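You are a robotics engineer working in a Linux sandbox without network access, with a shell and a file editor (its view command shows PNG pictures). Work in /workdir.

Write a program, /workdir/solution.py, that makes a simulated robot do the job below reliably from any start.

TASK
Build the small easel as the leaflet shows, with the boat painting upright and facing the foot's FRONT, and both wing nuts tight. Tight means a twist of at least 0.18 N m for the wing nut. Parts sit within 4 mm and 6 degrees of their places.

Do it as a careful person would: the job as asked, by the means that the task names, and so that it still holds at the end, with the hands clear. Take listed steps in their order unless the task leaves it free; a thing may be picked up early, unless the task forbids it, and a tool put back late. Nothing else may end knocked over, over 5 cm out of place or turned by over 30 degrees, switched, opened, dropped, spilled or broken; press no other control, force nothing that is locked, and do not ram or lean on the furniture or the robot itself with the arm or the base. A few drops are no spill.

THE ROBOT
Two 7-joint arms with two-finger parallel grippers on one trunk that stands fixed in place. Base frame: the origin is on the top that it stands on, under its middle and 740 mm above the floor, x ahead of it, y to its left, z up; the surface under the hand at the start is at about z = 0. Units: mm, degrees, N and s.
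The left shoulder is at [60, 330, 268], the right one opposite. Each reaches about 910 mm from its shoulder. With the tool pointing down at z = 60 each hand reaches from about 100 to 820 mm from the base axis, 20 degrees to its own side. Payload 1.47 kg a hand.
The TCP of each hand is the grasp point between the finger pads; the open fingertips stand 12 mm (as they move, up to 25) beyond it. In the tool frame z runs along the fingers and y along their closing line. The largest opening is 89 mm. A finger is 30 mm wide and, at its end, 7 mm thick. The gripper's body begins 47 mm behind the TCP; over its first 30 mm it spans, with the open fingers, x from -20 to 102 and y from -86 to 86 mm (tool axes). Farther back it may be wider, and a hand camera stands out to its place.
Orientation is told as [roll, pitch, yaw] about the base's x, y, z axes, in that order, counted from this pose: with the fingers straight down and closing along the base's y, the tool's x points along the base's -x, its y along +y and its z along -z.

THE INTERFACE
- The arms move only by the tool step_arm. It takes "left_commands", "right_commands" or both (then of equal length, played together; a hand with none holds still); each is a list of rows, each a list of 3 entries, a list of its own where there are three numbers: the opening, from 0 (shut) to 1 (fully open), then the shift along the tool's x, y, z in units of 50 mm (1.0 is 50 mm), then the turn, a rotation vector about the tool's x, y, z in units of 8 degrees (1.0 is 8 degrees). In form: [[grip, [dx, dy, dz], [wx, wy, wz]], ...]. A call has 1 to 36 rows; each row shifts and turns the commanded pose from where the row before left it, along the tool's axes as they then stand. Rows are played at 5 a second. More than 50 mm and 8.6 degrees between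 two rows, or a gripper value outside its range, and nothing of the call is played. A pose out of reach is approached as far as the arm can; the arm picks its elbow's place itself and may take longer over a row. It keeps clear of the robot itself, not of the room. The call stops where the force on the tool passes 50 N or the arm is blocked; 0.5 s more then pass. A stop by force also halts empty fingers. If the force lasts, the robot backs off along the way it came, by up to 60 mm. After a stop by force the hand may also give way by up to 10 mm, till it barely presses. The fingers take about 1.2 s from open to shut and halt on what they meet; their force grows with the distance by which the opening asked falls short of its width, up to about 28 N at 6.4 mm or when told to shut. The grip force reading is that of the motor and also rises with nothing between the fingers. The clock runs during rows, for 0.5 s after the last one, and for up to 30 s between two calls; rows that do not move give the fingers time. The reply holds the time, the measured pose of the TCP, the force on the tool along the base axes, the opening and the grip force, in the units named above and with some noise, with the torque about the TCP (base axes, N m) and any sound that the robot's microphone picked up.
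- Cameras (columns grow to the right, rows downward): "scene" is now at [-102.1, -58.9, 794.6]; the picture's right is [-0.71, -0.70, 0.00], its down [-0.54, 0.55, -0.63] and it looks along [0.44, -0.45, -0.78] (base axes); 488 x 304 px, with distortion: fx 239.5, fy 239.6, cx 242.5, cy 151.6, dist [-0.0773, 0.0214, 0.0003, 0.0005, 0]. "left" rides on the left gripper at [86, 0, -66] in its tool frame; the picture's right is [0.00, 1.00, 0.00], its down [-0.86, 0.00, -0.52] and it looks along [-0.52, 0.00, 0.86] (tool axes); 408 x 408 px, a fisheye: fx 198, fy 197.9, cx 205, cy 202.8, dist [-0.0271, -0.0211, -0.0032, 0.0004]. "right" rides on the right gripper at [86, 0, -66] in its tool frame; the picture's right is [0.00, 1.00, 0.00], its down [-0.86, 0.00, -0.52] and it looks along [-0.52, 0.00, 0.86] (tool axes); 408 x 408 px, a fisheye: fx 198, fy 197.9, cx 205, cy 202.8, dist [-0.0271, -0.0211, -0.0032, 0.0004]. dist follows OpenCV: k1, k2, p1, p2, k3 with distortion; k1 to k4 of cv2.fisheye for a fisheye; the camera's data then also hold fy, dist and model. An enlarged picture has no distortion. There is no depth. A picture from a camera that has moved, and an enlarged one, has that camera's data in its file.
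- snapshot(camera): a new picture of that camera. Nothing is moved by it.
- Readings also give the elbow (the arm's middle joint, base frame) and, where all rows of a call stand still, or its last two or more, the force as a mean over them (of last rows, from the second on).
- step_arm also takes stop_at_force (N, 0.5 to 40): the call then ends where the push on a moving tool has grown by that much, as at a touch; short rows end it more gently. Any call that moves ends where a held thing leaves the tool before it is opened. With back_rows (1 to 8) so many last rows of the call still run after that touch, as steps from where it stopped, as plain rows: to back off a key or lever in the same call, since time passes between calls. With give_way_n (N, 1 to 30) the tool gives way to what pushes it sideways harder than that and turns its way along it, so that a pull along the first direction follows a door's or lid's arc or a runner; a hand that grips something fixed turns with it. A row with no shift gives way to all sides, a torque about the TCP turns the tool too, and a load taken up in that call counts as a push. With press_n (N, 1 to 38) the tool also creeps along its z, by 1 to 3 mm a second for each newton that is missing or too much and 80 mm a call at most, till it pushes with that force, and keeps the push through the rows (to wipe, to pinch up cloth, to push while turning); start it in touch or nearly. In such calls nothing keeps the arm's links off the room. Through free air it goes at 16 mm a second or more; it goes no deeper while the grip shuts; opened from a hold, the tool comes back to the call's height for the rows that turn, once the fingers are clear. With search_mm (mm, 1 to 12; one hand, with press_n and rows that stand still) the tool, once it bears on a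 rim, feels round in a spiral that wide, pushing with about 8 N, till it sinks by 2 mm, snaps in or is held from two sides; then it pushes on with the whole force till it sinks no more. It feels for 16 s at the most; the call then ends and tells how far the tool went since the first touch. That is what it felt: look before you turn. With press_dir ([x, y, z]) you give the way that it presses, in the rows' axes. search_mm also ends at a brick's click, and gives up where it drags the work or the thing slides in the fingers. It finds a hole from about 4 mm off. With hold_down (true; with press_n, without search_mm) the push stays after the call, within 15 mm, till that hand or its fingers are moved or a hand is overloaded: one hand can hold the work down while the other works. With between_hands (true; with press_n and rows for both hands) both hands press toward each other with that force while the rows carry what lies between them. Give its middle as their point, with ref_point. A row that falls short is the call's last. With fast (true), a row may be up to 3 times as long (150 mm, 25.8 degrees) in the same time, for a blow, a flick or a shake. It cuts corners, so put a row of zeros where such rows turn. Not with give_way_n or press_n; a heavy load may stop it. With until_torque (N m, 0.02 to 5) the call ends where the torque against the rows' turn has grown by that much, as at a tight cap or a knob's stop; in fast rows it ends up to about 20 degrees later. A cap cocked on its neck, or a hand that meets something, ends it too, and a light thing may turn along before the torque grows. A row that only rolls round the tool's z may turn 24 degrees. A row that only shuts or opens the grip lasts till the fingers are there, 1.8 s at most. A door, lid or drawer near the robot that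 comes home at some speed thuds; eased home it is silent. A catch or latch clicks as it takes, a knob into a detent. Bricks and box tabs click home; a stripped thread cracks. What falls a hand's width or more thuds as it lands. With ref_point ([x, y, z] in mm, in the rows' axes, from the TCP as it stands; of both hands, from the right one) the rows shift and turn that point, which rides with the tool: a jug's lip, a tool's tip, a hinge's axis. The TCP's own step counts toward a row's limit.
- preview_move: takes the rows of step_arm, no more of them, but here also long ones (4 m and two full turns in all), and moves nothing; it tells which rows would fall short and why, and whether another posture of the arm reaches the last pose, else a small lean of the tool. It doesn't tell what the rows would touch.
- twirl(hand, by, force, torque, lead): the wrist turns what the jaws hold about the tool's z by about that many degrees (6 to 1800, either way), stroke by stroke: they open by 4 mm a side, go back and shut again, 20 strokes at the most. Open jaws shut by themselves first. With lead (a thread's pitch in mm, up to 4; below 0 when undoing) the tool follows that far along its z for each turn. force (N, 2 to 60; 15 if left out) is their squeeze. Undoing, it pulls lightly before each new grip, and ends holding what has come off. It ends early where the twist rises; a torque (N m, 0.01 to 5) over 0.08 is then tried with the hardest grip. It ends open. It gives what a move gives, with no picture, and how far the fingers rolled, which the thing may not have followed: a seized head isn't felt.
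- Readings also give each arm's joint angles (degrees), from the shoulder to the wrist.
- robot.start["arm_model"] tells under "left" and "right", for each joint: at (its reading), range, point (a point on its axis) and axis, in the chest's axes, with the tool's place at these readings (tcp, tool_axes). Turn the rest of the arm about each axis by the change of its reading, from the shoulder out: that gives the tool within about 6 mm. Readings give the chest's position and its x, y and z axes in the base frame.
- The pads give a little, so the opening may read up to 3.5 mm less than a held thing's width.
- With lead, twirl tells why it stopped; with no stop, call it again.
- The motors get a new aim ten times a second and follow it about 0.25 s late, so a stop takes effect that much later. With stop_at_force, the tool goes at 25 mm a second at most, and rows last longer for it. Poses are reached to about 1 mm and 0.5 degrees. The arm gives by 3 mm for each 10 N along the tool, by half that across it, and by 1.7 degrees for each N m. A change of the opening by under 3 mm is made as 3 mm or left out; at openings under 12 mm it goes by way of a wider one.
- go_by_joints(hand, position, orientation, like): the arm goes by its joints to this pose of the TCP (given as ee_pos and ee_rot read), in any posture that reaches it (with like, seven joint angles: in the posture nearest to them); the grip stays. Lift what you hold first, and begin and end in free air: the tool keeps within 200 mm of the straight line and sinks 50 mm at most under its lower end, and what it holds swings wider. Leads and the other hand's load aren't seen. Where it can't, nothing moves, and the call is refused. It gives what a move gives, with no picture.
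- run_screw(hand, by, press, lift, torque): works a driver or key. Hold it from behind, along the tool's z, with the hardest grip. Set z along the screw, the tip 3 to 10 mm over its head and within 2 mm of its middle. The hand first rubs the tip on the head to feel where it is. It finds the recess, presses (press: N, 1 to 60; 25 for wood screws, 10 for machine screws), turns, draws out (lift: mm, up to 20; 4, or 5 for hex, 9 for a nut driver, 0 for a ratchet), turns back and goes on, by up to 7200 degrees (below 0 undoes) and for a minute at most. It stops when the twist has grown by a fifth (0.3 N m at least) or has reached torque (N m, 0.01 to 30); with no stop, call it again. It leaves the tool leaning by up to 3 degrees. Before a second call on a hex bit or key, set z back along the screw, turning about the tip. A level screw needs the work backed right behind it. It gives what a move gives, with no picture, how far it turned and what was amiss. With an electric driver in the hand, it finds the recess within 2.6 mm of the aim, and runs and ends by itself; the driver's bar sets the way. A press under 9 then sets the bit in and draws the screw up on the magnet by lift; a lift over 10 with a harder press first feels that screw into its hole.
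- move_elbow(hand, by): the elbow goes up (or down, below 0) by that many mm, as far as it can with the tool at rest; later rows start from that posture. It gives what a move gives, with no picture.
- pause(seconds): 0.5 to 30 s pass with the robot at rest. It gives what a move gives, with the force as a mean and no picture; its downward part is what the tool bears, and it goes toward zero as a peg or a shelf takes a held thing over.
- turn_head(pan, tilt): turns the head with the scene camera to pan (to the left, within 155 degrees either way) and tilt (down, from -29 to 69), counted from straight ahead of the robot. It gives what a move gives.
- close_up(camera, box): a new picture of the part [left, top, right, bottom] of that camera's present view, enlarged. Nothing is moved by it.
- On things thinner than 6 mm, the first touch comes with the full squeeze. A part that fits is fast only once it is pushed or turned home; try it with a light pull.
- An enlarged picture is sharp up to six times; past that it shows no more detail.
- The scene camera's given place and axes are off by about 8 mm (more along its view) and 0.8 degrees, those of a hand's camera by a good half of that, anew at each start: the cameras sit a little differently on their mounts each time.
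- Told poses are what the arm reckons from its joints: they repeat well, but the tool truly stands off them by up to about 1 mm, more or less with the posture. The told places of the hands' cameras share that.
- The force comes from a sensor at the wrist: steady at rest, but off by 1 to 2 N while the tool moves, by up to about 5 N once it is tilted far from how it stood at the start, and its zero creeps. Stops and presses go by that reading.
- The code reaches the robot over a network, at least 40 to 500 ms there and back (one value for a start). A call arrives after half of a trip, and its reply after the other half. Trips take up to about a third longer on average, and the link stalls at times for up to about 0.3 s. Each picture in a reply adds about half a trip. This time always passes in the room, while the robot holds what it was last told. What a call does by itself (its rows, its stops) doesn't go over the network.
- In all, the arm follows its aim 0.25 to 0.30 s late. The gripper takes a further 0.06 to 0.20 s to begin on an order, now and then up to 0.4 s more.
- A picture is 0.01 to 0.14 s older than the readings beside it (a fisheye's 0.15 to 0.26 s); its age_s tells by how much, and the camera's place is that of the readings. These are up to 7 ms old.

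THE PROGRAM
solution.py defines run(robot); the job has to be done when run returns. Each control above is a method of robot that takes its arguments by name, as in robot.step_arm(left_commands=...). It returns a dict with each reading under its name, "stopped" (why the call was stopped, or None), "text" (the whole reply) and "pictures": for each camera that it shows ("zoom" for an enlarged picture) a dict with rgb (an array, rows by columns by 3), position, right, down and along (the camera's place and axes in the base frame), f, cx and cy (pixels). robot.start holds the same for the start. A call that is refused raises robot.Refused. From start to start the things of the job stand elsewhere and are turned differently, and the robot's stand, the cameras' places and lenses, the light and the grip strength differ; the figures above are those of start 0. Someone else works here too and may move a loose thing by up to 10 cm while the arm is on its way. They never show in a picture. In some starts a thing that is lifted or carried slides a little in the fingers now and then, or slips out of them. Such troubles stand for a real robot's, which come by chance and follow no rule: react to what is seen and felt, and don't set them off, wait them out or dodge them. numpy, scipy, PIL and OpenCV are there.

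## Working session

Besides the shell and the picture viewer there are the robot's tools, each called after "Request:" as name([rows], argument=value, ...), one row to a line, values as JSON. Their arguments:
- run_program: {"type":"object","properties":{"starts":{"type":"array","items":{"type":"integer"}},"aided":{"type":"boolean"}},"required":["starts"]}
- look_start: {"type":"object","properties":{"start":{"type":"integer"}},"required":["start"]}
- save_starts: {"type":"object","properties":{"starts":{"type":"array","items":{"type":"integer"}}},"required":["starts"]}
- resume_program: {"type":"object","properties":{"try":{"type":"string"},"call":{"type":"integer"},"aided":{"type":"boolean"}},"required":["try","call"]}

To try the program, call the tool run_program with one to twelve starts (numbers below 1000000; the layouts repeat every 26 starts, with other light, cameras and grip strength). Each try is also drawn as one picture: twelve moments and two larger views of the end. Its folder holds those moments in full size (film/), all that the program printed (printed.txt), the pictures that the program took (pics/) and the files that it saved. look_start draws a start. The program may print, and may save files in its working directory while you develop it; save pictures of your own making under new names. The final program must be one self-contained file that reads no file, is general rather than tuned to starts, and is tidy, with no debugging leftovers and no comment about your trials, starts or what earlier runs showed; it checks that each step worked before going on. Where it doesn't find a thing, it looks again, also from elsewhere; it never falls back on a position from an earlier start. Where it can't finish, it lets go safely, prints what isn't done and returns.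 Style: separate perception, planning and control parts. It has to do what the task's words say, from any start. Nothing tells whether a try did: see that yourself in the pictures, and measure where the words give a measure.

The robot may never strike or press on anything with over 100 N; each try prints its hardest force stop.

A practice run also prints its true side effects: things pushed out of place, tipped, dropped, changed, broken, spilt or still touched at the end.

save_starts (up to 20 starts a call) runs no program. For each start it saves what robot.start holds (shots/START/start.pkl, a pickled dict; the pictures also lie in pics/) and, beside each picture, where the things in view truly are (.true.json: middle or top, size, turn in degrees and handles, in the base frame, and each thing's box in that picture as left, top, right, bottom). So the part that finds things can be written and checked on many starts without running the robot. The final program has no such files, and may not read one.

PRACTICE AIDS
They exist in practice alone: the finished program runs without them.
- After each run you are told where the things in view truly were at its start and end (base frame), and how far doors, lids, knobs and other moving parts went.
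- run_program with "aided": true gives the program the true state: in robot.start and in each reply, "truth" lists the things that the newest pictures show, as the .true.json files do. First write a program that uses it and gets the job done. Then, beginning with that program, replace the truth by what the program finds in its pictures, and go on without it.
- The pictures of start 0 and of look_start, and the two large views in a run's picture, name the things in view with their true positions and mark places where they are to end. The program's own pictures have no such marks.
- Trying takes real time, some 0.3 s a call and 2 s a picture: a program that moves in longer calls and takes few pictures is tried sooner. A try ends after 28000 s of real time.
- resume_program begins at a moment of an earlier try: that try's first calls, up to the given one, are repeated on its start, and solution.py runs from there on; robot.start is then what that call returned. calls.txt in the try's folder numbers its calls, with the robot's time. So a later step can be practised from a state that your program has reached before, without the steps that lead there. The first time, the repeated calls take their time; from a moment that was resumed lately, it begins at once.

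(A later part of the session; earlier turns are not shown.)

Request:
run_program(starts=[283,285,286,287,288,289,290,291,292,293,294,295])

```text
start 283: the program ran to its end; ended at 1387 s after 780 calls; force stops 0; side effects: none; picture: runs/082_start283/film.png
truly, at the start (base frame, mm): easel foot middle [562.0, -285.0, 22.0], turned 126.0 degrees; notched back rail middle [388.0, -52.0, 13.0], turned 76.0 degrees; easel upright middle [629.0, -439.0, 7.0], turned 135.0 degrees; dipper cup middle [346.0, 123.0, 16.0], turned -121.0 degrees; easel upright middle [746.0, -421.0, 7.0], turned 133.0 degrees; dipper cup middle [185.0, -124.0, 16.0], turned -133.0 degrees; easel ledge middle [813.0, -501.0, 11.0], turned -122.0 degrees; small boat painting middle [323.0, -241.0, 68.0], turned 122.0 degrees; canvas clamp middle [603.0, -101.0, 11.0], turned 138.0 degrees; head rail middle [170.0, 49.0, 6.0], turned 9.0 degrees; wing nut middle [403.0, 89.0, 11.0], turned 178.0 degrees; wing nut middle [307.0, 12.0, 11.0], turned -81.0 degrees; leaflet middle [362.0, -532.0, 133.0], turned 129.0 degrees; canvas holder middle [323.0, -241.0, 15.0], turned 122.0 degrees
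truly, at the end (base frame, mm): easel foot middle [560.0, -287.0, 22.0], turned 125.0 degrees; notched back rail middle [515.0, -318.0, 17.0], turned 125.0 degrees; easel upright middle [524.0, -227.0, 125.0], turned 124.0 degrees; dipper cup middle [511.0, -182.0, 58.0], turned 163.0 degrees; easel upright middle [604.0, -341.0, 125.0], turned -57.0 degrees; dipper cup middle [641.0, -367.0, 58.0], turned 106.0 degrees; easel ledge middle [574.0, -277.0, 55.0], turned 125.0 degrees; small boat painting middle [577.0, -275.0, 116.0], turned 125.0 degrees; canvas clamp middle [571.0, -279.0, 179.0], turned 125.0 degrees; head rail middle [564.0, -284.0, 227.0], turned -54.0 degrees; wing nut middle [524.0, -227.0, 243.0], turned 75.0 degrees; wing nut middle [604.0, -341.0, 243.0], turned -126.0 degrees; leaflet middle [362.0, -532.0, 133.0], turned 129.0 degrees
The easel is built, and both wing nuts are tight.

start 285: the program ran to its end; ended at 1208 s after 786 calls; force stops 0; side effects: none; picture: runs/082_start285/film.png
truly, at the start (base frame, mm): easel foot middle [511.0, -196.0, 22.0], turned 130.0 degrees; notched back rail middle [348.0, 20.0, 13.0], turned -141.0 degrees; easel upright middle [556.0, -348.0, 7.0], turned 134.0 degrees; dipper cup middle [148.0, 90.0, 16.0], turned -78.0 degrees; easel upright middle [664.0, -362.0, 7.0], turned 143.0 degrees; dipper cup middle [101.0, -121.0, 16.0], turned -40.0 degrees; easel ledge middle [755.0, -455.0, 11.0], turned -155.0 degrees; small boat painting middle [257.0, -143.0, 68.0], turned 147.0 degrees; canvas clamp middle [421.0, -89.0, 11.0], turned -135.0 degrees; head rail middle [401.0, -17.0, 6.0], turned -136.0 degrees; wing nut middle [306.0, 116.0, 11.0], turned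 -161.0 degrees; wing nut middle [253.0, 38.0, 11.0], turned -140.0 degrees; leaflet middle [382.0, -549.0, 133.0], turned 143.0 degrees; canvas holder middle [257.0, -143.0, 15.0], turned 147.0 degrees
truly, at the end (base frame, mm): easel foot middle [526.0, -210.0, 22.0], turned 131.0 degrees; notched back rail middle [484.0, -246.0, 17.0], turned 131.0 degrees; easel upright middle [485.0, -154.0, 125.0], turned 131.0 degrees; dipper cup middle [148.0, 90.0, 16.0], turned -78.0 degrees; easel upright middle [575.0, -260.0, 125.0], turned -49.0 degrees; dipper cup middle [101.0, -121.0, 16.0], turned -40.0 degrees; easel ledge middle [756.0, -456.0, 11.0], turned -155.0 degrees; small boat painting middle [257.0, -143.0, 68.0], turned 147.0 degrees; canvas clamp middle [151.0, 175.0, 11.0], turned 180.0 degrees; head rail middle [401.0, -17.0, 6.0], turned -136.0 degrees; wing nut middle [306.0, 116.0, 11.0], turned -161.0 degrees; wing nut middle [253.0, 38.0, 11.0], turned -140.0 degrees
Setback: the upright is not where it was.
Setback: the upright is not where it was.
Setback: the easel is not where it was.
Setback: the easel is not where it was.
Setback: the easel is not where it was.
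Setback: the easel is not where it was.
Setback: the easel is not where it was.
Setback: the easel is not where it was.
Setback: the easel is not where it was.
Setback: the easel is not where it was.
Setback: the easel is not where it was.
Setback: the easel is not where it was.
Not done: the ledge is not fitted; the painting is not fitted; the canvas clamp is not fitted; the head rail is not fitted; the wing nut is not fitted; the wing nut is not fitted; the dipper cup is not fitted; the dipper cup is not fitted.

start 286: the program ran to its end; ended at 1155 s after 801 calls; force stops 0; side effects: none; picture: runs/082_start286/film.png
truly, at the start (base frame, mm): easel foot middle [441.0, -492.0, 22.0], turned 25.0 degrees; notched back rail middle [219.0, -142.0, 13.0], turned -179.0 degrees; easel upright middle [452.0, -644.0, 7.0], turned 94.0 degrees; dipper cup middle [225.0, -65.0, 16.0], turned 47.0 degrees; easel upright middle [368.0, -701.0, 7.0], turned 92.0 degrees; dipper cup middle [219.0, -243.0, 16.0], turned 154.0 degrees; easel ledge middle [424.0, -778.0, 11.0], turned -3.0 degrees; small boat painting middle [331.0, -249.0, 68.0], turned 95.0 degrees; canvas clamp middle [512.0, -327.0, 11.0], turned -177.0 degrees; head rail middle [493.0, -247.0, 6.0], turned 176.0 degrees; wing nut middle [590.0, -140.0, 9.0], turned 97.0 degrees; wing nut middle [497.0, -73.0, 11.0], turned 175.0 degrees; canvas holder middle [331.0, -249.0, 15.0], turned 95.0 degrees; leaflet middle [78.0, -636.0, 133.0], turned 84.0 degrees
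truly, at the end (base frame, mm): easel foot middle [443.0, -489.0, 22.0], turned 24.0 degrees; notched back rail middle [421.0, -439.0, 17.0], turned -156.0 degrees; easel upright middle [509.0, -465.0, 125.0], turned -158.0 degrees; dipper cup middle [555.0, -461.0, 58.0], turned 71.0 degrees; easel upright middle [381.0, -522.0, 125.0], turned 23.0 degrees; dipper cup middle [348.0, -555.0, 58.0], turned 16.0 degrees; easel ledge middle [451.0, -505.0, 55.0], turned 24.0 degrees; small boat painting middle [453.0, -508.0, 116.0], turned 24.0 degrees; canvas clamp middle [448.0, -501.0, 179.0], turned 24.0 degrees; head rail middle [444.0, -493.0, 227.0], turned -155.0 degrees; wing nut middle [509.0, -465.0, 243.0], turned 32.0 degrees; wing nut middle [381.0, -522.0, 243.0], turned -144.0 degrees; leaflet middle [78.0, -636.0, 133.0], turned 84.0 degrees
The easel is built, and both wing nuts are tight.

start 287: the program ran to its end; ended at 1237 s after 777 calls; force stops 0; side effects: none; picture: runs/082_start287/film.png
truly, at the start (base frame, mm): easel foot middle [516.0, -183.0, 22.0], turned -104.0 degrees; notched back rail middle [436.0, 148.0, 13.0], turned -39.0 degrees; easel upright middle [612.0, -310.0, 7.0], turned 134.0 degrees; dipper cup middle [122.0, -108.0, 16.0], turned -108.0 degrees; easel upright middle [671.0, -333.0, 7.0], turned 138.0 degrees; dipper cup middle [146.0, 152.0, 16.0], turned 93.0 degrees; easel ledge middle [749.0, -395.0, 11.0], turned -150.0 degrees; small boat painting middle [264.0, -117.0, 68.0], turned 99.0 degrees; canvas clamp middle [446.0, -22.0, 11.0], turned -137.0 degrees; head rail middle [340.0, 43.0, 6.0], turned -122.0 degrees; wing nut middle [263.0, 156.0, 11.0], turned -145.0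 degrees; wing nut middle [259.0, 84.0, 9.0], turned -137.0 degrees; leaflet middle [395.0, -489.0, 133.0], turned 136.0 degrees; canvas holder middle [264.0, -117.0, 15.0], turned 99.0 degrees
truly, at the end (base frame, mm): easel foot middle [515.0, -180.0, 22.0], turned -104.0 degrees; notched back rail middle [568.0, -193.0, 17.0], turned -104.0 degrees; easel upright middle [493.0, -246.0, 125.0], turned 74.0 degrees; dipper cup middle [467.0, -285.0, 58.0], turned 88.0 degrees; easel upright middle [527.0, -111.0, 125.0], turned -105.0 degrees; dipper cup middle [522.0, -64.0, 58.0], turned 112.0 degrees; easel ledge middle [497.0, -175.0, 55.0], turned -104.0 degrees; small boat painting middle [494.0, -175.0, 116.0], turned -104.0 degrees; canvas clamp middle [501.0, -176.0, 179.0], turned -104.0 degrees; head rail middle [510.0, -178.0, 227.0], turned -103.0 degrees; wing nut middle [493.0, -246.0, 243.0], turned -115.0 degrees; wing nut middle [527.0, -111.0, 243.0], turned -95.0 degrees; canvas holder middle [264.0, -117.0, 15.0], turned 99.0 degrees
The easel is built, and both wing nuts are tight.

start 288: the program ran to its end; ended at 1321 s after 861 calls; force stops 0; side effects: none; picture: runs/082_start288/film.png
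truly, at the start (base frame, mm): easel foot middle [462.0, -218.0, 22.0], turned 146.0 degrees; notched back rail middle [445.0, 101.0, 13.0], turned 134.0 degrees; easel upright middle [643.0, -253.0, 7.0], turned 130.0 degrees; dipper cup middle [236.0, 176.0, 16.0], turned 131.0 degrees; easel upright middle [669.0, -309.0, 7.0], turned 133.0 degrees; dipper cup middle [128.0, -48.0, 16.0], turned -88.0 degrees; easel ledge middle [679.0, -408.0, 11.0], turned -138.0 degrees; small boat painting middle [233.0, -158.0, 68.0], turned 159.0 degrees; canvas clamp middle [364.0, -23.0, 11.0], turned -161.0 degrees; head rail middle [162.0, 51.0, 6.0], turned 145.0 degrees; wing nut middle [308.0, 71.0, 11.0], turned 171.0 degrees; wing nut middle [279.0, 121.0, 11.0], turned -142.0 degrees; leaflet middle [387.0, -536.0, 133.0], turned 142.0 degrees; canvas holder middle [233.0, -158.0, 15.0], turned 159.0 degrees
truly, at the end (base frame, mm): easel foot middle [465.0, -216.0, 22.0], turned 145.0 degrees; notched back rail middle [433.0, -262.0, 17.0], turned 145.0 degrees; easel upright middle [525.0, -251.0, 125.0], turned -36.0 degrees; dipper cup middle [383.0, -134.0, 58.0], turned 58.0 degrees; easel upright middle [410.0, -173.0, 125.0], turned 144.0 degrees; dipper cup middle [570.0, -263.0, 58.0], turned -147.0 degrees; easel ledge middle [475.0, -201.0, 55.0], turned 145.0 degrees; small boat painting middle [478.0, -199.0, 116.0], turned 145.0 degrees; canvas clamp middle [473.0, -204.0, 179.0], turned 145.0 degrees; head rail middle [468.0, -211.0, 227.0], turned 146.0 degrees; wing nut middle [525.0, -251.0, 243.0], turned -104.0 degrees; wing nut middle [410.0, -173.0, 243.0], turned -105.0 degrees
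Setback: the wing nut is not between the fingers.
The easel is built, and both wing nuts are tight.

start 289: the program ran to its end; ended at 1499 s after 808 calls; force stops 0; side effects: none; picture: runs/082_start289/film.png
truly, at the start (base frame, mm): easel foot middle [566.0, -396.0, 22.0], turned 153.0 degrees; notched back rail middle [414.0, -114.0, 13.0], turned -143.0 degrees; easel upright middle [704.0, -473.0, 7.0], turned 132.0 degrees; dipper cup middle [243.0, -57.0, 16.0], turned -161.0 degrees; easel upright middle [741.0, -522.0, 7.0], turned 137.0 degrees; dipper cup middle [356.0, 79.0, 16.0], turned 128.0 degrees; easel ledge middle [797.0, -653.0, 11.0], turned 78.0 degrees; small boat painting middle [360.0, -324.0, 68.0], turned 97.0 degrees; canvas clamp middle [520.0, -208.0, 11.0], turned -140.0 degrees; head rail middle [492.0, -122.0, 6.0], turned -141.0 degrees; wing nut middle [329.0, -38.0, 11.0], turned -125.0 degrees; wing nut middle [444.0, 5.0, 11.0], turned -123.0 degrees; leaflet middle [450.0, -654.0, 133.0], turned 135.0 degrees; canvas holder middle [360.0, -324.0, 15.0], turned 97.0 degrees
truly, at the end (base frame, mm): easel foot middle [566.0, -399.0, 22.0], turned 152.0 degrees; notched back rail middle [540.0, -448.0, 17.0], turned 152.0 degrees; easel upright middle [630.0, -427.0, 125.0], turned 151.0 degrees; dipper cup middle [675.0, -434.0, 58.0], turned 76.0 degrees; easel upright middle [507.0, -362.0, 125.0], turned 150.0 degrees; dipper cup middle [476.0, -327.0, 58.0], turned 62.0 degrees; easel ledge middle [574.0, -383.0, 55.0], turned 152.0 degrees; small boat painting middle [576.0, -381.0, 116.0], turned 152.0 degrees; canvas clamp middle [573.0, -387.0, 179.0], turned 152.0 degrees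; head rail middle [568.0, -395.0, 227.0], turned 152.0 degrees; wing nut middle [507.0, -362.0, 243.0], turned -119.0 degrees; wing nut middle [630.0, -427.0, 243.0], turned -139.0 degrees; leaflet middle [450.0, -654.0, 133.0], turned 135.0 degrees
Setback: there is no free way for the arm.
The easel is built, and both wing nuts are tight.

start 290: the program ran to its end; ended at 1227 s after 831 calls; force stops 0; side effects: none; picture: runs/082_start290/film.png
truly, at the start (base frame, mm): easel foot middle [622.0, -226.0, 22.0], turned 150.0 degrees; notched back rail middle [167.0, -131.0, 13.0], turned 43.0 degrees; easel upright middle [700.0, -360.0, 7.0], turned 134.0 degrees; dipper cup middle [256.0, 34.0, 16.0], turned -97.0 degrees; easel upright middle [739.0, -390.0, 7.0], turned 135.0 degrees; dipper cup middle [427.0, -250.0, 16.0], turned -89.0 degrees; easel ledge middle [830.0, -479.0, 11.0], turned -169.0 degrees; small boat painting middle [317.0, -178.0, 68.0], turned 138.0 degrees; canvas clamp middle [505.0, -99.0, 11.0], turned -143.0 degrees; head rail middle [442.0, -8.0, 6.0], turned -162.0 degrees; wing nut middle [377.0, 98.0, 9.0], turned -58.0 degrees; wing nut middle [318.0, 24.0, 11.0], turned -136.0 degrees; leaflet middle [386.0, -552.0, 133.0], turned 142.0 degrees; canvas holder middle [317.0, -178.0, 15.0], turned 138.0 degrees
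truly, at the end (base frame, mm): easel foot middle [624.0, -225.0, 22.0], turned 150.0 degrees; notched back rail middle [596.0, -272.0, 17.0], turned -30.0 degrees; easel upright middle [566.0, -186.0, 125.0], turned -31.0 degrees; dipper cup middle [732.0, -262.0, 58.0], turned 161.0 degrees; easel upright middle [687.0, -255.0, 125.0], turned -32.0 degrees; dipper cup middle [537.0, -150.0, 58.0], turned -57.0 degrees; easel ledge middle [633.0, -209.0, 55.0], turned 150.0 degrees; small boat painting middle [635.0, -206.0, 116.0], turned 150.0 degrees; canvas clamp middle [631.0, -213.0, 179.0], turned 150.0 degrees; head rail middle [626.0, -220.0, 227.0], turned 151.0 degrees; wing nut middle [566.0, -186.0, 243.0], turned -101.0 degrees; wing nut middle [687.0, -255.0, 243.0], turned -121.0 degrees; leaflet middle [386.0, -552.0, 133.0], turned 142.0 degrees
The easel is built, and both wing nuts are tight.

start 291: the program ran to its end; ended at 1302 s after 857 calls; force stops 0; side effects: none; picture: runs/082_start291/film.png
truly, at the start (base frame, mm): easel foot middle [629.0, -244.0, 22.0], turned -167.0 degrees; notched back rail middle [465.0, -4.0, 13.0], turned -131.0 degrees; easel upright middle [674.0, -458.0, 7.0], turned 136.0 degrees; dipper cup middle [290.0, -34.0, 16.0], turned 116.0 degrees; easel upright middle [788.0, -421.0, 7.0], turned 134.0 degrees; dipper cup middle [341.0, 98.0, 16.0], turned -28.0 degrees; easel ledge middle [830.0, -541.0, 11.0], turned 24.0 degrees; small boat painting middle [375.0, -197.0, 68.0], turned 120.0 degrees; canvas clamp middle [527.0, -125.0, 11.0], turned -135.0 degrees; head rail middle [493.0, -80.0, 6.0], turned -138.0 degrees; wing nut middle [437.0, 66.0, 11.0], turned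 -172.0 degrees; wing nut middle [348.0, -77.0, 11.0], turned -105.0 degrees; canvas holder middle [375.0, -197.0, 15.0], turned 120.0 degrees; leaflet middle [442.0, -596.0, 133.0], turned 139.0 degrees
truly, at the end (base frame, mm): easel foot middle [592.0, -252.0, 22.0], turned -144.0 degrees; notched back rail middle [623.0, -297.0, 17.0], turned -144.0 degrees; easel upright middle [645.0, -207.0, 125.0], turned -146.0 degrees; dipper cup middle [488.0, -302.0, 58.0], turned 71.0 degrees; easel upright middle [532.0, -289.0, 125.0], turned -145.0 degrees; dipper cup middle [671.0, -169.0, 58.0], turned -36.0 degrees; easel ledge middle [581.0, -238.0, 55.0], turned -144.0 degrees; small boat painting middle [579.0, -234.0, 116.0], turned -144.0 degrees; canvas clamp middle [584.0, -241.0, 179.0], turned -144.0 degrees; head rail middle [588.0, -248.0, 227.0], turned -143.0 degrees; wing nut middle [645.0, -207.0, 243.0], turned -97.0 degrees; wing nut middle [532.0, -289.0, 243.0], turned -91.0 degrees; canvas holder middle [375.0, -197.0, 15.0], turned 120.0 degrees
The easel is built, and both wing nuts are tight.

start 292: the program ran to its end; ended at 1460 s after 844 calls; force stops 0; side effects: none; picture: runs/082_start292/film.png
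truly, at the start (base frame, mm): easel foot middle [566.0, -290.0, 22.0], turned 128.0 degrees; notched back rail middle [521.0, -124.0, 13.0], turned -128.0 degrees; easel upright middle [685.0, -357.0, 7.0], turned 135.0 degrees; dipper cup middle [129.0, -125.0, 16.0], turned 137.0 degrees; easel upright middle [753.0, -435.0, 7.0], turned 121.0 degrees; dipper cup middle [205.0, -42.0, 16.0], turned -99.0 degrees; easel ledge middle [832.0, -495.0, 11.0], turned 41.0 degrees; small boat painting middle [318.0, -175.0, 68.0], turned 147.0 degrees; canvas clamp middle [486.0, -75.0, 11.0], turned -136.0 degrees; head rail middle [446.0, -5.0, 6.0], turned -152.0 degrees; wing nut middle [386.0, 94.0, 9.0], turned 62.0 degrees; wing nut middle [296.0, 26.0, 9.0], turned 45.0 degrees; leaflet middle [468.0, -502.0, 133.0], turned 133.0 degrees; canvas holder middle [318.0, -175.0, 15.0], turned 147.0 degrees
truly, at the end (base frame, mm): easel foot middle [568.0, -287.0, 22.0], turned 127.0 degrees; notched back rail middle [523.0, -320.0, 17.0], turned 127.0 degrees; easel upright middle [530.0, -229.0, 125.0], turned -54.0 degrees; dipper cup middle [516.0, -183.0, 58.0], turned 144.0 degrees; easel upright middle [614.0, -339.0, 125.0], turned -53.0 degrees; dipper cup middle [652.0, -365.0, 58.0], turned 166.0 degrees; easel ledge middle [582.0, -276.0, 55.0], turned 127.0 degrees; small boat painting middle [586.0, -274.0, 116.0], turned 127.0 degrees; canvas clamp middle [579.0, -279.0, 179.0], turned 127.0 degrees; head rail middle [571.0, -285.0, 227.0], turned 128.0 degrees; wing nut middle [614.0, -339.0, 243.0], turned 54.0 degrees; wing nut middle [530.0, -229.0, 243.0], turned 76.0 degrees; leaflet middle [468.0, -502.0, 133.0], turned 133.0 degrees
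The easel is built, and both wing nuts are tight.

start 293: the program ran to its end; ended at 1551 s after 844 calls; force stops 0; side effects: none; picture: runs/082_start293/film.png
truly, at the start (base frame, mm): easel foot middle [551.0, -260.0, 22.0], turned 136.0 degrees; notched back rail middle [394.0, -6.0, 13.0], turned -127.0 degrees; easel upright middle [698.0, -296.0, 7.0], turned 136.0 degrees; dipper cup middle [499.0, 0.0, 16.0], turned -67.0 degrees; easel upright middle [720.0, -377.0, 7.0], turned 148.0 degrees; dipper cup middle [471.0, -362.0, 16.0], turned -11.0 degrees; easel ledge middle [732.0, -517.0, 11.0], turned -125.0 degrees; small boat painting middle [296.0, -157.0, 68.0], turned 163.0 degrees; canvas clamp middle [666.0, -135.0, 11.0], turned -48.0 degrees; head rail middle [482.0, -157.0, 6.0], turned -133.0 degrees; wing nut middle [396.0, 84.0, 11.0], turned -171.0 degrees; wing nut middle [320.0, 44.0, 9.0], turned -86.0 degrees; leaflet middle [370.0, -564.0, 133.0], turned 129.0 degrees; canvas holder middle [296.0, -157.0, 15.0], turned 163.0 degrees
truly, at the end (base frame, mm): easel foot middle [550.0, -261.0, 22.0], turned 135.0 degrees; notched back rail middle [511.0, -300.0, 17.0], turned 135.0 degrees; easel upright middle [603.0, -307.0, 125.0], turned -46.0 degrees; dipper cup middle [485.0, -167.0, 58.0], turned -98.0 degrees; easel upright middle [505.0, -208.0, 125.0], turned 133.0 degrees; dipper cup middle [644.0, -327.0, 58.0], turned -35.0 degrees; easel ledge middle [563.0, -249.0, 55.0], turned 135.0 degrees; small boat painting middle [566.0, -246.0, 116.0], turned 135.0 degrees; canvas clamp middle [560.0, -252.0, 179.0], turned 135.0 degrees; head rail middle [554.0, -259.0, 227.0], turned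 -45.0 degrees; wing nut middle [505.0, -209.0, 243.0], turned -116.0 degrees; wing nut middle [603.0, -307.0, 243.0], turned -118.0 degrees; leaflet middle [370.0, -564.0, 133.0], turned 129.0 degrees
Setback: the fingers met something over the head rail.
The easel is built, and both wing nuts are tight.

start 294: the program ran to its end; ended at 1142 s after 769 calls; force stops 0; side effects: none; picture: runs/082_start294/film.png
truly, at the start (base frame, mm): easel foot middle [576.0, -326.0, 22.0], turned 151.0 degrees; notched back rail middle [183.0, -9.0, 13.0], turned 150.0 degrees; easel upright middle [717.0, -393.0, 7.0], turned 137.0 degrees; dipper cup middle [129.0, -133.0, 16.0], turned 98.0 degrees; easel upright middle [731.0, -464.0, 7.0], turned 129.0 degrees; dipper cup middle [254.0, -152.0, 16.0], turned 127.0 degrees; easel ledge middle [829.0, -564.0, 11.0], turned 38.0 degrees; small boat painting middle [341.0, -256.0, 68.0], turned 129.0 degrees; canvas clamp middle [481.0, -163.0, 11.0], turned -134.0 degrees; head rail middle [388.0, -91.0, 6.0], turned -123.0 degrees; wing nut middle [287.0, 8.0, 11.0], turned -133.0 degrees; wing nut middle [364.0, -23.0, 11.0], turned -157.0 degrees; leaflet middle [382.0, -531.0, 133.0], turned 133.0 degrees; canvas holder middle [341.0, -256.0, 15.0], turned 129.0 degrees
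truly, at the end (base frame, mm): easel foot middle [576.0, -323.0, 22.0], turned 151.0 degrees; notched back rail middle [549.0, -371.0, 17.0], turned 151.0 degrees; easel upright middle [639.0, -353.0, 125.0], turned -31.0 degrees; dipper cup middle [685.0, -360.0, 58.0], turned -47.0 degrees; easel upright middle [518.0, -285.0, 125.0], turned 149.0 degrees; dipper cup middle [487.0, -249.0, 58.0], turned 133.0 degrees; easel ledge middle [585.0, -307.0, 55.0], turned 151.0 degrees; small boat painting middle [587.0, -305.0, 116.0], turned 151.0 degrees; canvas clamp middle [583.0, -311.0, 179.0], turned 150.0 degrees; head rail middle [578.0, -320.0, 227.0], turned 151.0 degrees; wing nut middle [639.0, -353.0, 243.0], turned -119.0 degrees; wing nut middle [518.0, -285.0, 243.0], turned -118.0 degrees; leaflet middle [382.0, -531.0, 133.0], turned 133.0 degrees
The easel is built, and both wing nuts are tight.

start 295: the program ran to its end; ended at 1593 s after 820 calls; force stops 0; side effects: none; picture: runs/082_start295/film.png
truly, at the start (base frame, mm): easel foot middle [599.0, -232.0, 22.0], turned 158.0 degrees; notched back rail middle [421.0, 5.0, 13.0], turned -136.0 degrees; easel upright middle [676.0, -383.0, 7.0], turned 137.0 degrees; dipper cup middle [303.0, 71.0, 16.0], turned 40.0 degrees; easel upright middle [736.0, -395.0, 7.0], turned 135.0 degrees; dipper cup middle [99.0, -89.0, 16.0], turned 17.0 degrees; easel ledge middle [784.0, -510.0, 11.0], turned -110.0 degrees; small boat painting middle [296.0, -165.0, 68.0], turned 104.0 degrees; canvas clamp middle [487.0, -91.0, 11.0], turned -127.0 degrees; head rail middle [432.0, -37.0, 6.0], turned -135.0 degrees; wing nut middle [418.0, 86.0, 11.0], turned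 -133.0 degrees; wing nut middle [231.0, -20.0, 11.0], turned -121.0 degrees; leaflet middle [406.0, -508.0, 133.0], turned 130.0 degrees; canvas holder middle [296.0, -165.0, 15.0], turned 104.0 degrees
truly, at the end (base frame, mm): easel foot middle [600.0, -235.0, 22.0], turned 158.0 degrees; notched back rail middle [579.0, -285.0, 17.0], turned 158.0 degrees; easel upright middle [537.0, -204.0, 125.0], turned -24.0 degrees; dipper cup middle [504.0, -172.0, 58.0], turned -39.0 degrees; easel upright middle [666.0, -257.0, 125.0], turned -24.0 degrees; dipper cup middle [713.0, -260.0, 58.0], turned -105.0 degrees; easel ledge middle [607.0, -218.0, 55.0], turned 158.0 degrees; small boat painting middle [609.0, -216.0, 116.0], turned 158.0 degrees; canvas clamp middle [605.0, -222.0, 179.0], turned 158.0 degrees; head rail middle [601.0, -230.0, 227.0], turned 158.0 degrees; wing nut middle [666.0, -257.0, 243.0], turned -111.0 degrees; wing nut middle [537.0, -204.0, 243.0], turned -116.0 degrees; leaflet middle [406.0, -508.0, 133.0], turned 130.0 degrees
Setback: the head rail has moved between the fingers.
The easel is built, and both wing nuts are tight.
```

```bash
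cd /workdir; cmp solution.py /tmp/final_082.py && echo same; ls; ls -d */ | head -30; find . -maxdepth 3 -name '082_start285*'
```

```text
same
dev
lst.py
pics
runs
shots
solution.py
start0
dev/
pics/
runs/
shots/
start0/
./runs/082_start285
```

```bash
cd /workdir; ls runs/082_start285 runs/082_start285/film | head -60; cat runs/082_start285/printed.txt; cat runs/082_start285/calls.txt | cut -c1-200 | sed -n 1,400p | tail -150
```

```text
runs/082_start285:
calls.txt
film
film.png
pics
printed.txt
solution.py

runs/082_start285/film:
00_0s.png
01_40s.png
02_77s.png
03_121s.png
04_189s.png
05_280s.png
06_357s.png
07_515s.png
08_716s.png
09_885s.png
10_1036s.png
11_1208s.png
Setback: the upright is not where it was.
Setback: the upright is not where it was.
Setback: the easel is not where it was.
Setback: the easel is not where it was.
Setback: the easel is not where it was.
Setback: the easel is not where it was.
Setback: the easel is not where it was.
Setback: the easel is not where it was.
Setback: the easel is not where it was.
Setback: the easel is not where it was.
Setback: the easel is not where it was.
Setback: the easel is not where it was.
Not done: the ledge is not fitted; the painting is not fitted; the canvas clamp is not fitted; the head rail is not fitted; the wing nut is not fitted; the wing nut is not fitted; the dipper cup is not fitted; the dipper cup is not fitted.
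251 438.3 s go_by_joints
252 440.7 s go_by_joints
253 442.3 s step_arm
254 443.5 s pause
255 443.8 s snapshot
256 444.1 s close_up
257 445.7 s step_arm
258 447.1 s step_arm
259 448.3 s pause
260 450.3 s step_arm
261 451.6 s pause
262 451.8 s close_up
263 454.0 s step_arm
264 455.2 s pause
265 456.8 s step_arm
266 459.8 s go_by_joints
267 462.8 s go_by_joints
268 463.8 s step_arm
269 465.2 s step_arm
270 466.4 s pause
271 466.6 s close_up
272 468.4 s step_arm
273 469.6 s pause
274 469.8 s close_up
275 471.4 s step_arm
276 472.7 s pause
277 472.9 s close_up
278 474.1 s step_arm
279 475.3 s step_arm
280 476.6 s pause
281 478.9 s step_arm
282 480.1 s pause
283 480.4 s close_up
284 481.8 s step_arm
285 489.1 s step_arm
286 490.4 s pause
287 490.6 s snapshot
288 491.0 s close_up
289 496.1 s go_by_joints
290 498.2 s go_by_joints
291 500.2 s go_by_joints
292 501.8 s step_arm
293 503.0 s pause
294 503.3 s snapshot
295 503.6 s close_up
296 505.7 s step_arm
297 507.1 s step_arm
298 508.4 s pause
299 510.3 s step_arm
300 511.6 s pause
301 511.8 s close_up
302 513.8 s step_arm
303 515.0 s pause
304 516.6 s step_arm
305 520.2 s go_by_joints
306 522.2 s go_by_joints
307 523.6 s go_by_joints
308 525.0 s go_by_joints
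309 526.0 s step_arm
310 527.4 s step_arm
311 528.7 s pause
312 528.9 s close_up
313 530.4 s step_arm
314 531.7 s pause
315 531.9 s close_up
316 533.1 s step_arm
317 534.3 s step_arm
318 535.6 s pause
319 538.0 s step_arm
320 539.3 s pause
321 539.5 s close_up
322 541.1 s step_arm
323 543.3 s step_arm
324 544.5 s pause
325 544.7 s snapshot
326 545.1 s close_up
327 547.3 s step_arm
328 549.8 s go_by_joints
329 552.5 s go_by_joints
330 554.3 s step_arm
331 555.5 s pause
332 555.7 s snapshot
333 556.1 s close_up
334 558.8 s step_arm
335 560.2 s step_arm
336 561.4 s pause
337 563.4 s step_arm
338 564.6 s pause
339 564.9 s close_up
340 567.6 s step_arm
341 568.9 s pause
342 570.5 s step_arm
343 572.9 s go_by_joints
344 575.0 s go_by_joints
345 577.3 s go_by_joints
346 579.6 s go_by_joints
347 581.5 s step_arm
348 582.7 s pause
349 582.9 s close_up
350 583.3 s close_up
351 586.0 s step_arm
352 587.2 s pause
353 587.5 s close_up
354 587.8 s close_up
355 589.7 s step_arm
356 591.0 s pause
357 593.6 s go_by_joints
358 595.9 s go_by_joints
359 598.0 s go_by_joints
360 601.0 s go_by_joints
361 602.5 s step_arm
362 603.7 s pause
363 606.3 s step_arm
364 607.5 s pause
365 608.8 s step_arm
366 610.8 s step_arm
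367 612.0 s step_arm
368 613.6 s step_arm
369 615.2 s go_by_joints
370 616.8 s go_by_joints
371 618.3 s go_by_joints
372 619.8 s go_by_joints
373 621.1 s pause
374 621.3 s snapshot
375 622.8 s go_by_joints
376 624.4 s go_by_joints
377 625.6 s pause
378 625.8 s snapshot
379 627.6 s go_by_joints
380 628.8 s pause
381 629.0 s snapshot
382 632.0 s go_by_joints
383 633.5 s go_by_joints
384 634.8 s pause
385 635.0 s snapshot
386 635.3 s close_up
387 644.2 s go_by_joints
388 645.5 s go_by_joints
389 646.8 s pause
390 647.0 s snapshot
391 647.4 s close_up
392 650.5 s go_by_joints
393 653.4 s go_by_joints
394 654.6 s pause
395 654.8 s close_up
396 656.0 s go_by_joints
397 657.3 s pause
398 657.5 s close_up
399 660.5 s go_by_joints
400 663.4 s go_by_joints
```

```bash
cd /workdir/dev; wc -l src/*; cat src/j_job.py
```

```text
   106 src/a_geometry.py
   188 src/b_shapes.py
   366 src/c_catalogue.py
   258 src/d_vision.py
   329 src/e_search.py
   109 src/f_kinematics.py
   584 src/g_planning.py
   145 src/h_control.py
   273 src/i_worker.py
   173 src/i_worker2.py
   328 src/j_job.py
  2859 total


# ======================================================================================
# The job: the leaflet's steps
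# ======================================================================================

PATIENCE = 10    # setbacks in a row, with no step gained, after which the job is given up
LAST_ROLL = 85
TIGHT = 0.3
ASIDE = {RAIL: (60, 40, 25), UPRIGHT: (40, 25), LEDGE: (85, 60, 40), PAINTING: (40, 25), CLAMP: (85, 60, 40),
         HEAD_RAIL: (75, 55, 35), NUT: (40, 25), CUP: (40, 25, 15)}
SOCKET_SHAPES = {UPRIGHT: make_upright().shape.drop_edges(lambda x, y, z: z < 160)}


class Builder(Scout):
    """Puts the easel together, part by part."""

    def __init__(self, robot):
        super().__init__(robot)
        self.tight = []

    def sockets(self, kind, place):
        """The built things that a part goes onto, each with the point of it that the part meets first."""
        if kind in (RAIL, UPRIGHT):
            points = along_x((-SPAN, SPAN), 55, 28) if kind is RAIL else [place[:3, 3] + 22 * Z]
            return [(self.scene.foot, np.array(points))]
        if kind in (PAINTING, CUP):
            ledge, = self.scene.built(LEDGE)
            points = along_x((-SPAN, SPAN), -3, 12) if kind is PAINTING else [(place[0, 3], -3, 12)]
            return [(ledge, np.array(points))]
        return [(upright, np.array([(0, 0, 222)])) for upright in self.scene.built(UPRIGHT)
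                if kind is not NUT or upright.place[0, 3] == place[0, 3]]

    def aim(self, place, target):
        """Look at the sockets from both sides, the part in hand, and tell the pose that the part is to take."""
        arm, kind = self.arm, self.held.kind
        sockets = self.sockets(kind, place)
        turned = pose(axes=(inverse(self.scene.foot.pose) @ target)[:3, :3])
        entry = kind.waiting(target) @ self.hold.tool
        obstacles = self.planner.obstacles([self.held])
        spots = [apply(host.pose, point) + box_corners(box(-20, 20, -20, 20, -20, 14))
                 for host, points in sockets for point in points]
        views = []
        for side in (1, -1):
            for offset, rise in itertools.product(ASIDE[kind], (10, -8)):
                aside = raised(entry, rise) @ shift(y=side * offset)
                if self.planner.is_open(line(arm.tool, aside), arm.posture, self.bulk, obstacles):
                    self.glide(aside)
                    views += self.pictures(*spots, wide=False)
                    break
        self.glide(entry)
        views = views or self.pictures(*spots, wide=False)
        seen = []
        for host, points in sockets:
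            pivot = pose(apply(host.pose, points).mean(0))
            shape = SOCKET_SHAPES.get(host.kind, host.kind.shape)
            others = self.scene.around(host, self.held)
            fit = fit_shape(shape, host.pose, views, [2.5, 2.5, 1, 0.3, 0.3, 0.8], pivot, others)
            note('socket', host, fit, views, pivot, shape)  # DEV
            if fit.support < 0.4:
                raise Setback(f'the {host.kind.name} is not where it was')
            seen += list(apply(fit.pose, points))
            self.scene.move(host, host.kind.level(fit.pose))
        meant = np.vstack([apply(np.eye(4) if host.place is None else host.place, points) for host, points in sockets])
        if len(seen) == 2:
            yaw = bearing(seen[1] - seen[0]) - bearing(meant[1] - meant[0])
        else:
            yaw = bearing((sockets[0][0] if kind is not NUT else self.scene.foot).pose[:3, 0])
        frame = pose(np.mean(seen, 0)) @ turn(Z, yaw) @ pose(-meant.mean(0))
        return frame @ place @ turned

    def prepare(self):
        """Move whatever lies awkwardly for the steps to come."""
        for _ in range(8):
            transfer = self.planner.preparation()
            if transfer is None:
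                break
            with self.wary_of(transfer):
                self.move(transfer)

    @contextlib.contextmanager
    def wary_of(self, transfer):
        """If the transfer fails, make the planner a little shy of its grasp."""
        ends = [T @ transfer.grasp.tool for T in (transfer.thing.pose, transfer.target)]
        try:
            yield
        except Setback:
            self.planner.shunned += [(tool, 0.45) for tool in ends]
            raise

    def build_in(self, kind):
        if not self.scene.loose(kind):
            raise Setback(f'no loose {kind.name} is in sight')
        transfer = self.planner.next_fitting(kind)
        if transfer is None or transfer.cost > Planner.AWKWARD:
            self.prepare()
            transfer = self.planner.next_fitting(kind)
        if transfer is None:
            raise Setback(f'the arm has no way to fit the {kind.name}')
        thing, place = transfer.thing, nearest_place(self.scene, kind, transfer.target)
        note('plan', kind.name, transfer.grasp.cost, transfer.cost, transfer.opening, transfer.hover.round(), transfer.entry.round())  # DEV
        with self.wary_of(transfer):
            self.take(transfer)
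            self.travel(transfer.entry)
            target = self.aim(place, transfer.target)
            self.measure_hold()
            if self.planner.is_cramped(thing, self.hold, target):
                raise Setback(f'the {kind.name} has slid too far in the fingers')
            idle_torque = self.arm.torque[2]
            target = self.lower(target)
        if kind is NUT:
            centre = apply(self.arm.aim, inverse(self.hold.tool)[:3, 3] * [1, 0, 1])
            target = pose((*centre[:2], target[2, 3])) @ turn(Z, bearing(thing.pose[:3, 0]))
        thing.pose, thing.place, thing.doubt = target, place, 0.5
        self.held = None
        if kind is NUT:
            self.fasten(thing, idle_torque)
        self.release(42 if kind is NUT else 8)
        self.confirm(thing)

    def sink(self, T, beyond):
        """Lower the held part to so far beyond this pose, or till it touches; tells how far above the pose it is."""
        tool = T @ self.hold.tool
        self.arm.glide(raised(tool, -beyond), step=5, stop_at_force=6)
        self.arm.rest()
        self.check_hold()
        return self.arm.tool[2, 3] - tool[2, 3]

    def tip_in(self, seat):
        """Start the back rail in its close slots edge first, if there is room to tip it.

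        Tells where its seat is then, and how far above that the rail hangs.
        """
        arm, foot = self.arm, self.scene.foot
        obstacles = self.planner.obstacles([self.held, foot])
        sides = [side for side in (1, -1)
                 if self.planner.is_open(tipping(seat, side) @ self.hold.tool, arm.posture, self.bulk, obstacles)]
        for side, along in itertools.product(sides[:1], (0, 0.6, -0.6, 1.2, -1.2, 1.8, -1.8)):
            over, dipped, *righting = tipping(seat @ shift(x=along), side)
            arm.hold_at(over @ self.hold.tool)
            short = self.sink(dipped, 0)
            note('dip', side, along, short)  # DEV
            if short < 1.5:
                arm.follow(np.array(righting) @ self.hold.tool, stop_at_force=8)
                pushed = pose((*righting[-1][:2, 3], seat[2, 3]), seat[:3, :3])
                self.scene.move(foot, pushed @ inverse(seat) @ foot.pose)
                return pushed, righting[-1][2, 3] - seat[2, 3]
            self.glide(over @ self.hold.tool)
            self.measure_hold()
        return seat, RAIL.travel + 4

    def lower(self, target):
        """Lower the held part onto its seat and tell its pose; where it lands on a rim, feel round in a spiral."""
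        arm, kind = self.arm, self.held.kind
        across = unit(arm.tool[:3, 1] * [1, 1, 0])
        self.way_out = [raised(target, kind.travel + 22) @ self.hold.tool, kind.waiting(target) @ self.hold.tool]
        self.glide(self.way_out[0])
        target, height = self.tip_in(target) if kind is RAIL else (target, kind.travel + 4)
        for k in range(12):
            ahead, aside = np.sqrt(k) * np.array([np.cos(2.4 * k), np.sin(2.4 * k)]) * kind.play
            tried = pose(ahead * np.cross(across, Z) + aside * across) @ target @ turn(Z, 0.3 * ((k + 1) % 3 - 1))
            arm.hold_at(raised(tried, height) @ self.hold.tool)
            left = self.sink(tried, 4)
            note('down', pose_twist(inverse(target) @ self.held.pose), arm.force, arm.torque)  # DEV
            if left < min(4, kind.travel / 2):
                self.glide(raised(arm.aim, arm.tool[2, 3] - arm.aim[2, 3]))
                self.measure_hold()
                return target
            self.glide(raised(arm.aim, 4))
            if kind is UPRIGHT and abs(left - kind.travel) < 5:
                # The touch tells how far down the tenon reaches, so that the picture can tell how it has swung.
                self.hold, left = replace(self.hold, tool=raised(self.hold.tool, left - kind.travel)), kind.travel
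                self.measure_hold(SWINGS)
            else:
                self.measure_hold()
            height = left + 4
        raise Setback(f'the {kind.name} does not go down into its place')

    def fasten(self, nut, idle_torque):
        """Run the gripped nut down its stud, half a turn at a time, and tighten it."""
        for _ in range(24):
            if self.arm.roll > LAST_ROLL - 10:
                self.grip_anew(nut)
            if self.turn_on(nut) and self.tighten(nut, idle_torque):
                self.tight.append(nut)
                return
        raise Setback('a wing nut does not come tight')

    def screw(self, nut, angle):
        """Reckon where a nut is after it was turned clockwise by the angle."""
        lowest = (self.scene.foot.pose @ nut.place)[2, 3] - THREAD
        nut.pose = raised(nut.pose @ turn(Z, -angle), max(-PITCH * angle / 360, lowest - nut.pose[2, 3]))

    def turn_on(self, nut):
        """Turn the gripped nut as far as the wrist goes; tells whether it came to bear before that."""
        arm = self.arm
        axis, roll = pose(nut.pose[:3, 3]), arm.roll
        angles = np.linspace(0, LAST_ROLL - roll, int((LAST_ROLL - roll) / 8) + 2)[1:]
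        tools = [axis @ turn(Z, -angle) @ inverse(axis) @ arm.aim for angle in angles]
        stopped = arm.follow(tools, press_n=3, until_torque=0.07)
        self.screw(nut, arm.roll - roll)
        note('stroke', arm.tool[2, 3] - (nut.pose @ NUT.grasps[0].tool)[2, 3], arm.force, arm.torque, arm.roll, bool(stopped))  # DEV
        return bool(stopped)

    def grip_anew(self, nut):
        """Let go of the nut, turn back by half a turn and grip its wings again; higher up if the hub is caught."""
        arm = self.arm
        arm.jaws(46)
        upright = pose(nut.pose[:3, 3] + (NUT.grasps[0].tool[2, 3] + 0.8) * Z, TOOL_DOWN)
        tool = upright @ turn(Z, bearing(-X) - bearing(arm.aim[:3, 0]))
        arm.aim = raised(arm.aim, arm.tool[2, 3] - arm.aim[2, 3])
        if arm.follow([tool @ turn(Z, -angle) for angle in range(0, 181, 20)]):
            raise Setback('the fingers met something beside the wing nut')
        for _ in range(3):
            arm.jaws(0)
            if abs(arm.opening - NUT.grasps[0].width) < 2.5:
                return
            note('hub', arm.opening)  # DEV
            arm.jaws(46)
            nut.pose = raised(nut.pose, 2)
            self.glide(raised(arm.aim, 2))
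        raise Setback('the wings of the nut are not between the fingers')

    def tighten(self, nut, idle_torque):
        """Turn the nut on in small steps, pressing down so that the easel stays put; tells whether it came tight."""
        arm = self.arm
        arm.aim, roll, twist = arm.tool, arm.roll, 0
        arm.play([arm.row()] * 6, press_n=10)
        while twist < TIGHT and arm.roll < roll + 60 and not arm.follow([arm.aim @ turn(Z, 2.5)]):
            arm.rest()
            twist = arm.torque[2] - idle_torque
            note('tighten', arm.force, arm.torque, arm.roll, arm.opening)  # DEV
        self.screw(nut, arm.roll - roll)
        arm.aim = raised(arm.aim, arm.tool[2, 3] - arm.aim[2, 3] - 0.3 * arm.force[2])
        self.glide(raised(arm.aim, 3))
        return twist >= TIGHT

    def refasten(self, nut):
        """Take hold again of a nut that was left slack on its stud, and fasten it."""
        transfer = self.planner.regripping(nut)
        if transfer is None:
            raise Setback('the arm has no way to a slack wing nut')
        self.reach_round(transfer)
        idle_torque = self.arm.torque[2]
        self.arm.jaws(0)
        nut.pose, nut.doubt = pose((*self.arm.aim[:2, 3], nut.pose[2, 3])) @ turn(Z, bearing(self.arm.aim[:3, 0])), 0.5
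        self.fasten(nut, idle_torque)
        self.release(42)

    def confirm(self, part):
        """See that a part which was just let go has stayed in its place; if in doubt, look from all round."""
        placed = part.pose
        seen = self.sight(part, self.arm.tool[:3, 3])
        distance, part.pose = apart(placed, part.pose)[0], placed
        note('confirm', seen, distance)  # DEV
        if not seen or distance > 3:
            self.inspect_easel()

    def inspect_easel(self):
        """Look at the easel from all round, and count as built just those parts that are seen in their places."""
        scene, foot = self.scene, self.scene.foot
        due = [Thing(kind, foot.pose @ place, 0.5, place) for kind in scene.steps_left()[:1] if kind in scene.missing()
               for place in scene.free_places(kind)]
        built = scene.with_riders(foot)
        self.arm.jaws(WIDEST)
        sides = bearing(foot.pose[:3, 1]) + np.array([45, 135, 225, 315])
        views = self.look_round(np.vstack([part.corners for part in built + due]), 380, sides)
        keep('inspect', views)  # DEV
        fit = measure(foot, views, scene, 4)
        if fit.support < 0.5:
            raise Setback('the easel is not where it was')
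        scene.move(foot, FOOT.level(fit.pose))
        astray = []
        for part in [part for part in built if part is not foot] + due:
            seen = seen_in_place(part, views, scene, 0.65 if part in due else 0.35)
            if seen is not None:
                part.pose = foot.pose @ part.place if part.kind is UPRIGHT else seen
                scene += [part] * (part in due)
            elif part in built:
                scene.remove(part)
                astray.append(part.kind.name)
        self.tight = [nut for nut in self.tight if nut.pose[2, 3] < (foot.pose @ nut.place)[2, 3] - THREAD / 2]
        if astray:
            raise Setback('out of place: ' + ', '.join(astray))

    def slack_nuts(self):
        return [nut for nut in self.scene.built(NUT) if nut not in self.tight]

    def work(self):
        """Do what is left of the job, from whatever state a setback has left."""
        self.free_hands()
        self.survey()
        if len(self.scene.with_riders(self.scene.foot)) > 1 or self.scene.missing():
            self.inspect_easel()
        for nut in self.slack_nuts():
            self.refasten(nut)
        self.prepare()
        for kind in self.scene.steps_left():
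            self.build_in(kind)
        self.inspect_easel()
        if self.undone():
            raise Setback('the last look shows work left to do')

    def undone(self):
        return ([f'the {kind.name} is not fitted' for kind in self.scene.steps_left()]
                + ['a wing nut is not tight' for _ in self.slack_nuts()])


def run(robot):
    robot = Spy(robot)  # DEV
    builder = Builder(robot)
    _B[0] = builder  # DEV
    patience, fewest = PATIENCE, len(LEAFLET_STEPS)
    while patience:
        try:
            builder.work()
            break
        except Exception as trouble:    # whatever it was, the next attempt starts from free hands and a fresh look
            out('CRASH', __import__('traceback').format_exc()) if not isinstance(trouble, Setback) else None  # DEV
            print(f'Setback: {trouble}.')
            note('SETBACK', trouble, builder.arm.readings['stopped'], builder.arm.tool[:3, 3], builder.arm.opening)  # DEV
        left = len(builder.undone())
        patience, fewest = (PATIENCE, left) if left < fewest else (patience - 1, fewest)
    else:
        with contextlib.suppress(Setback, robot.Refused):
            builder.free_hands()
    undone = builder.undone()
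    print('Not done: ' + '; '.join(undone) + '.' if undone else 'The easel is built, and both wing nuts are tight.')
```

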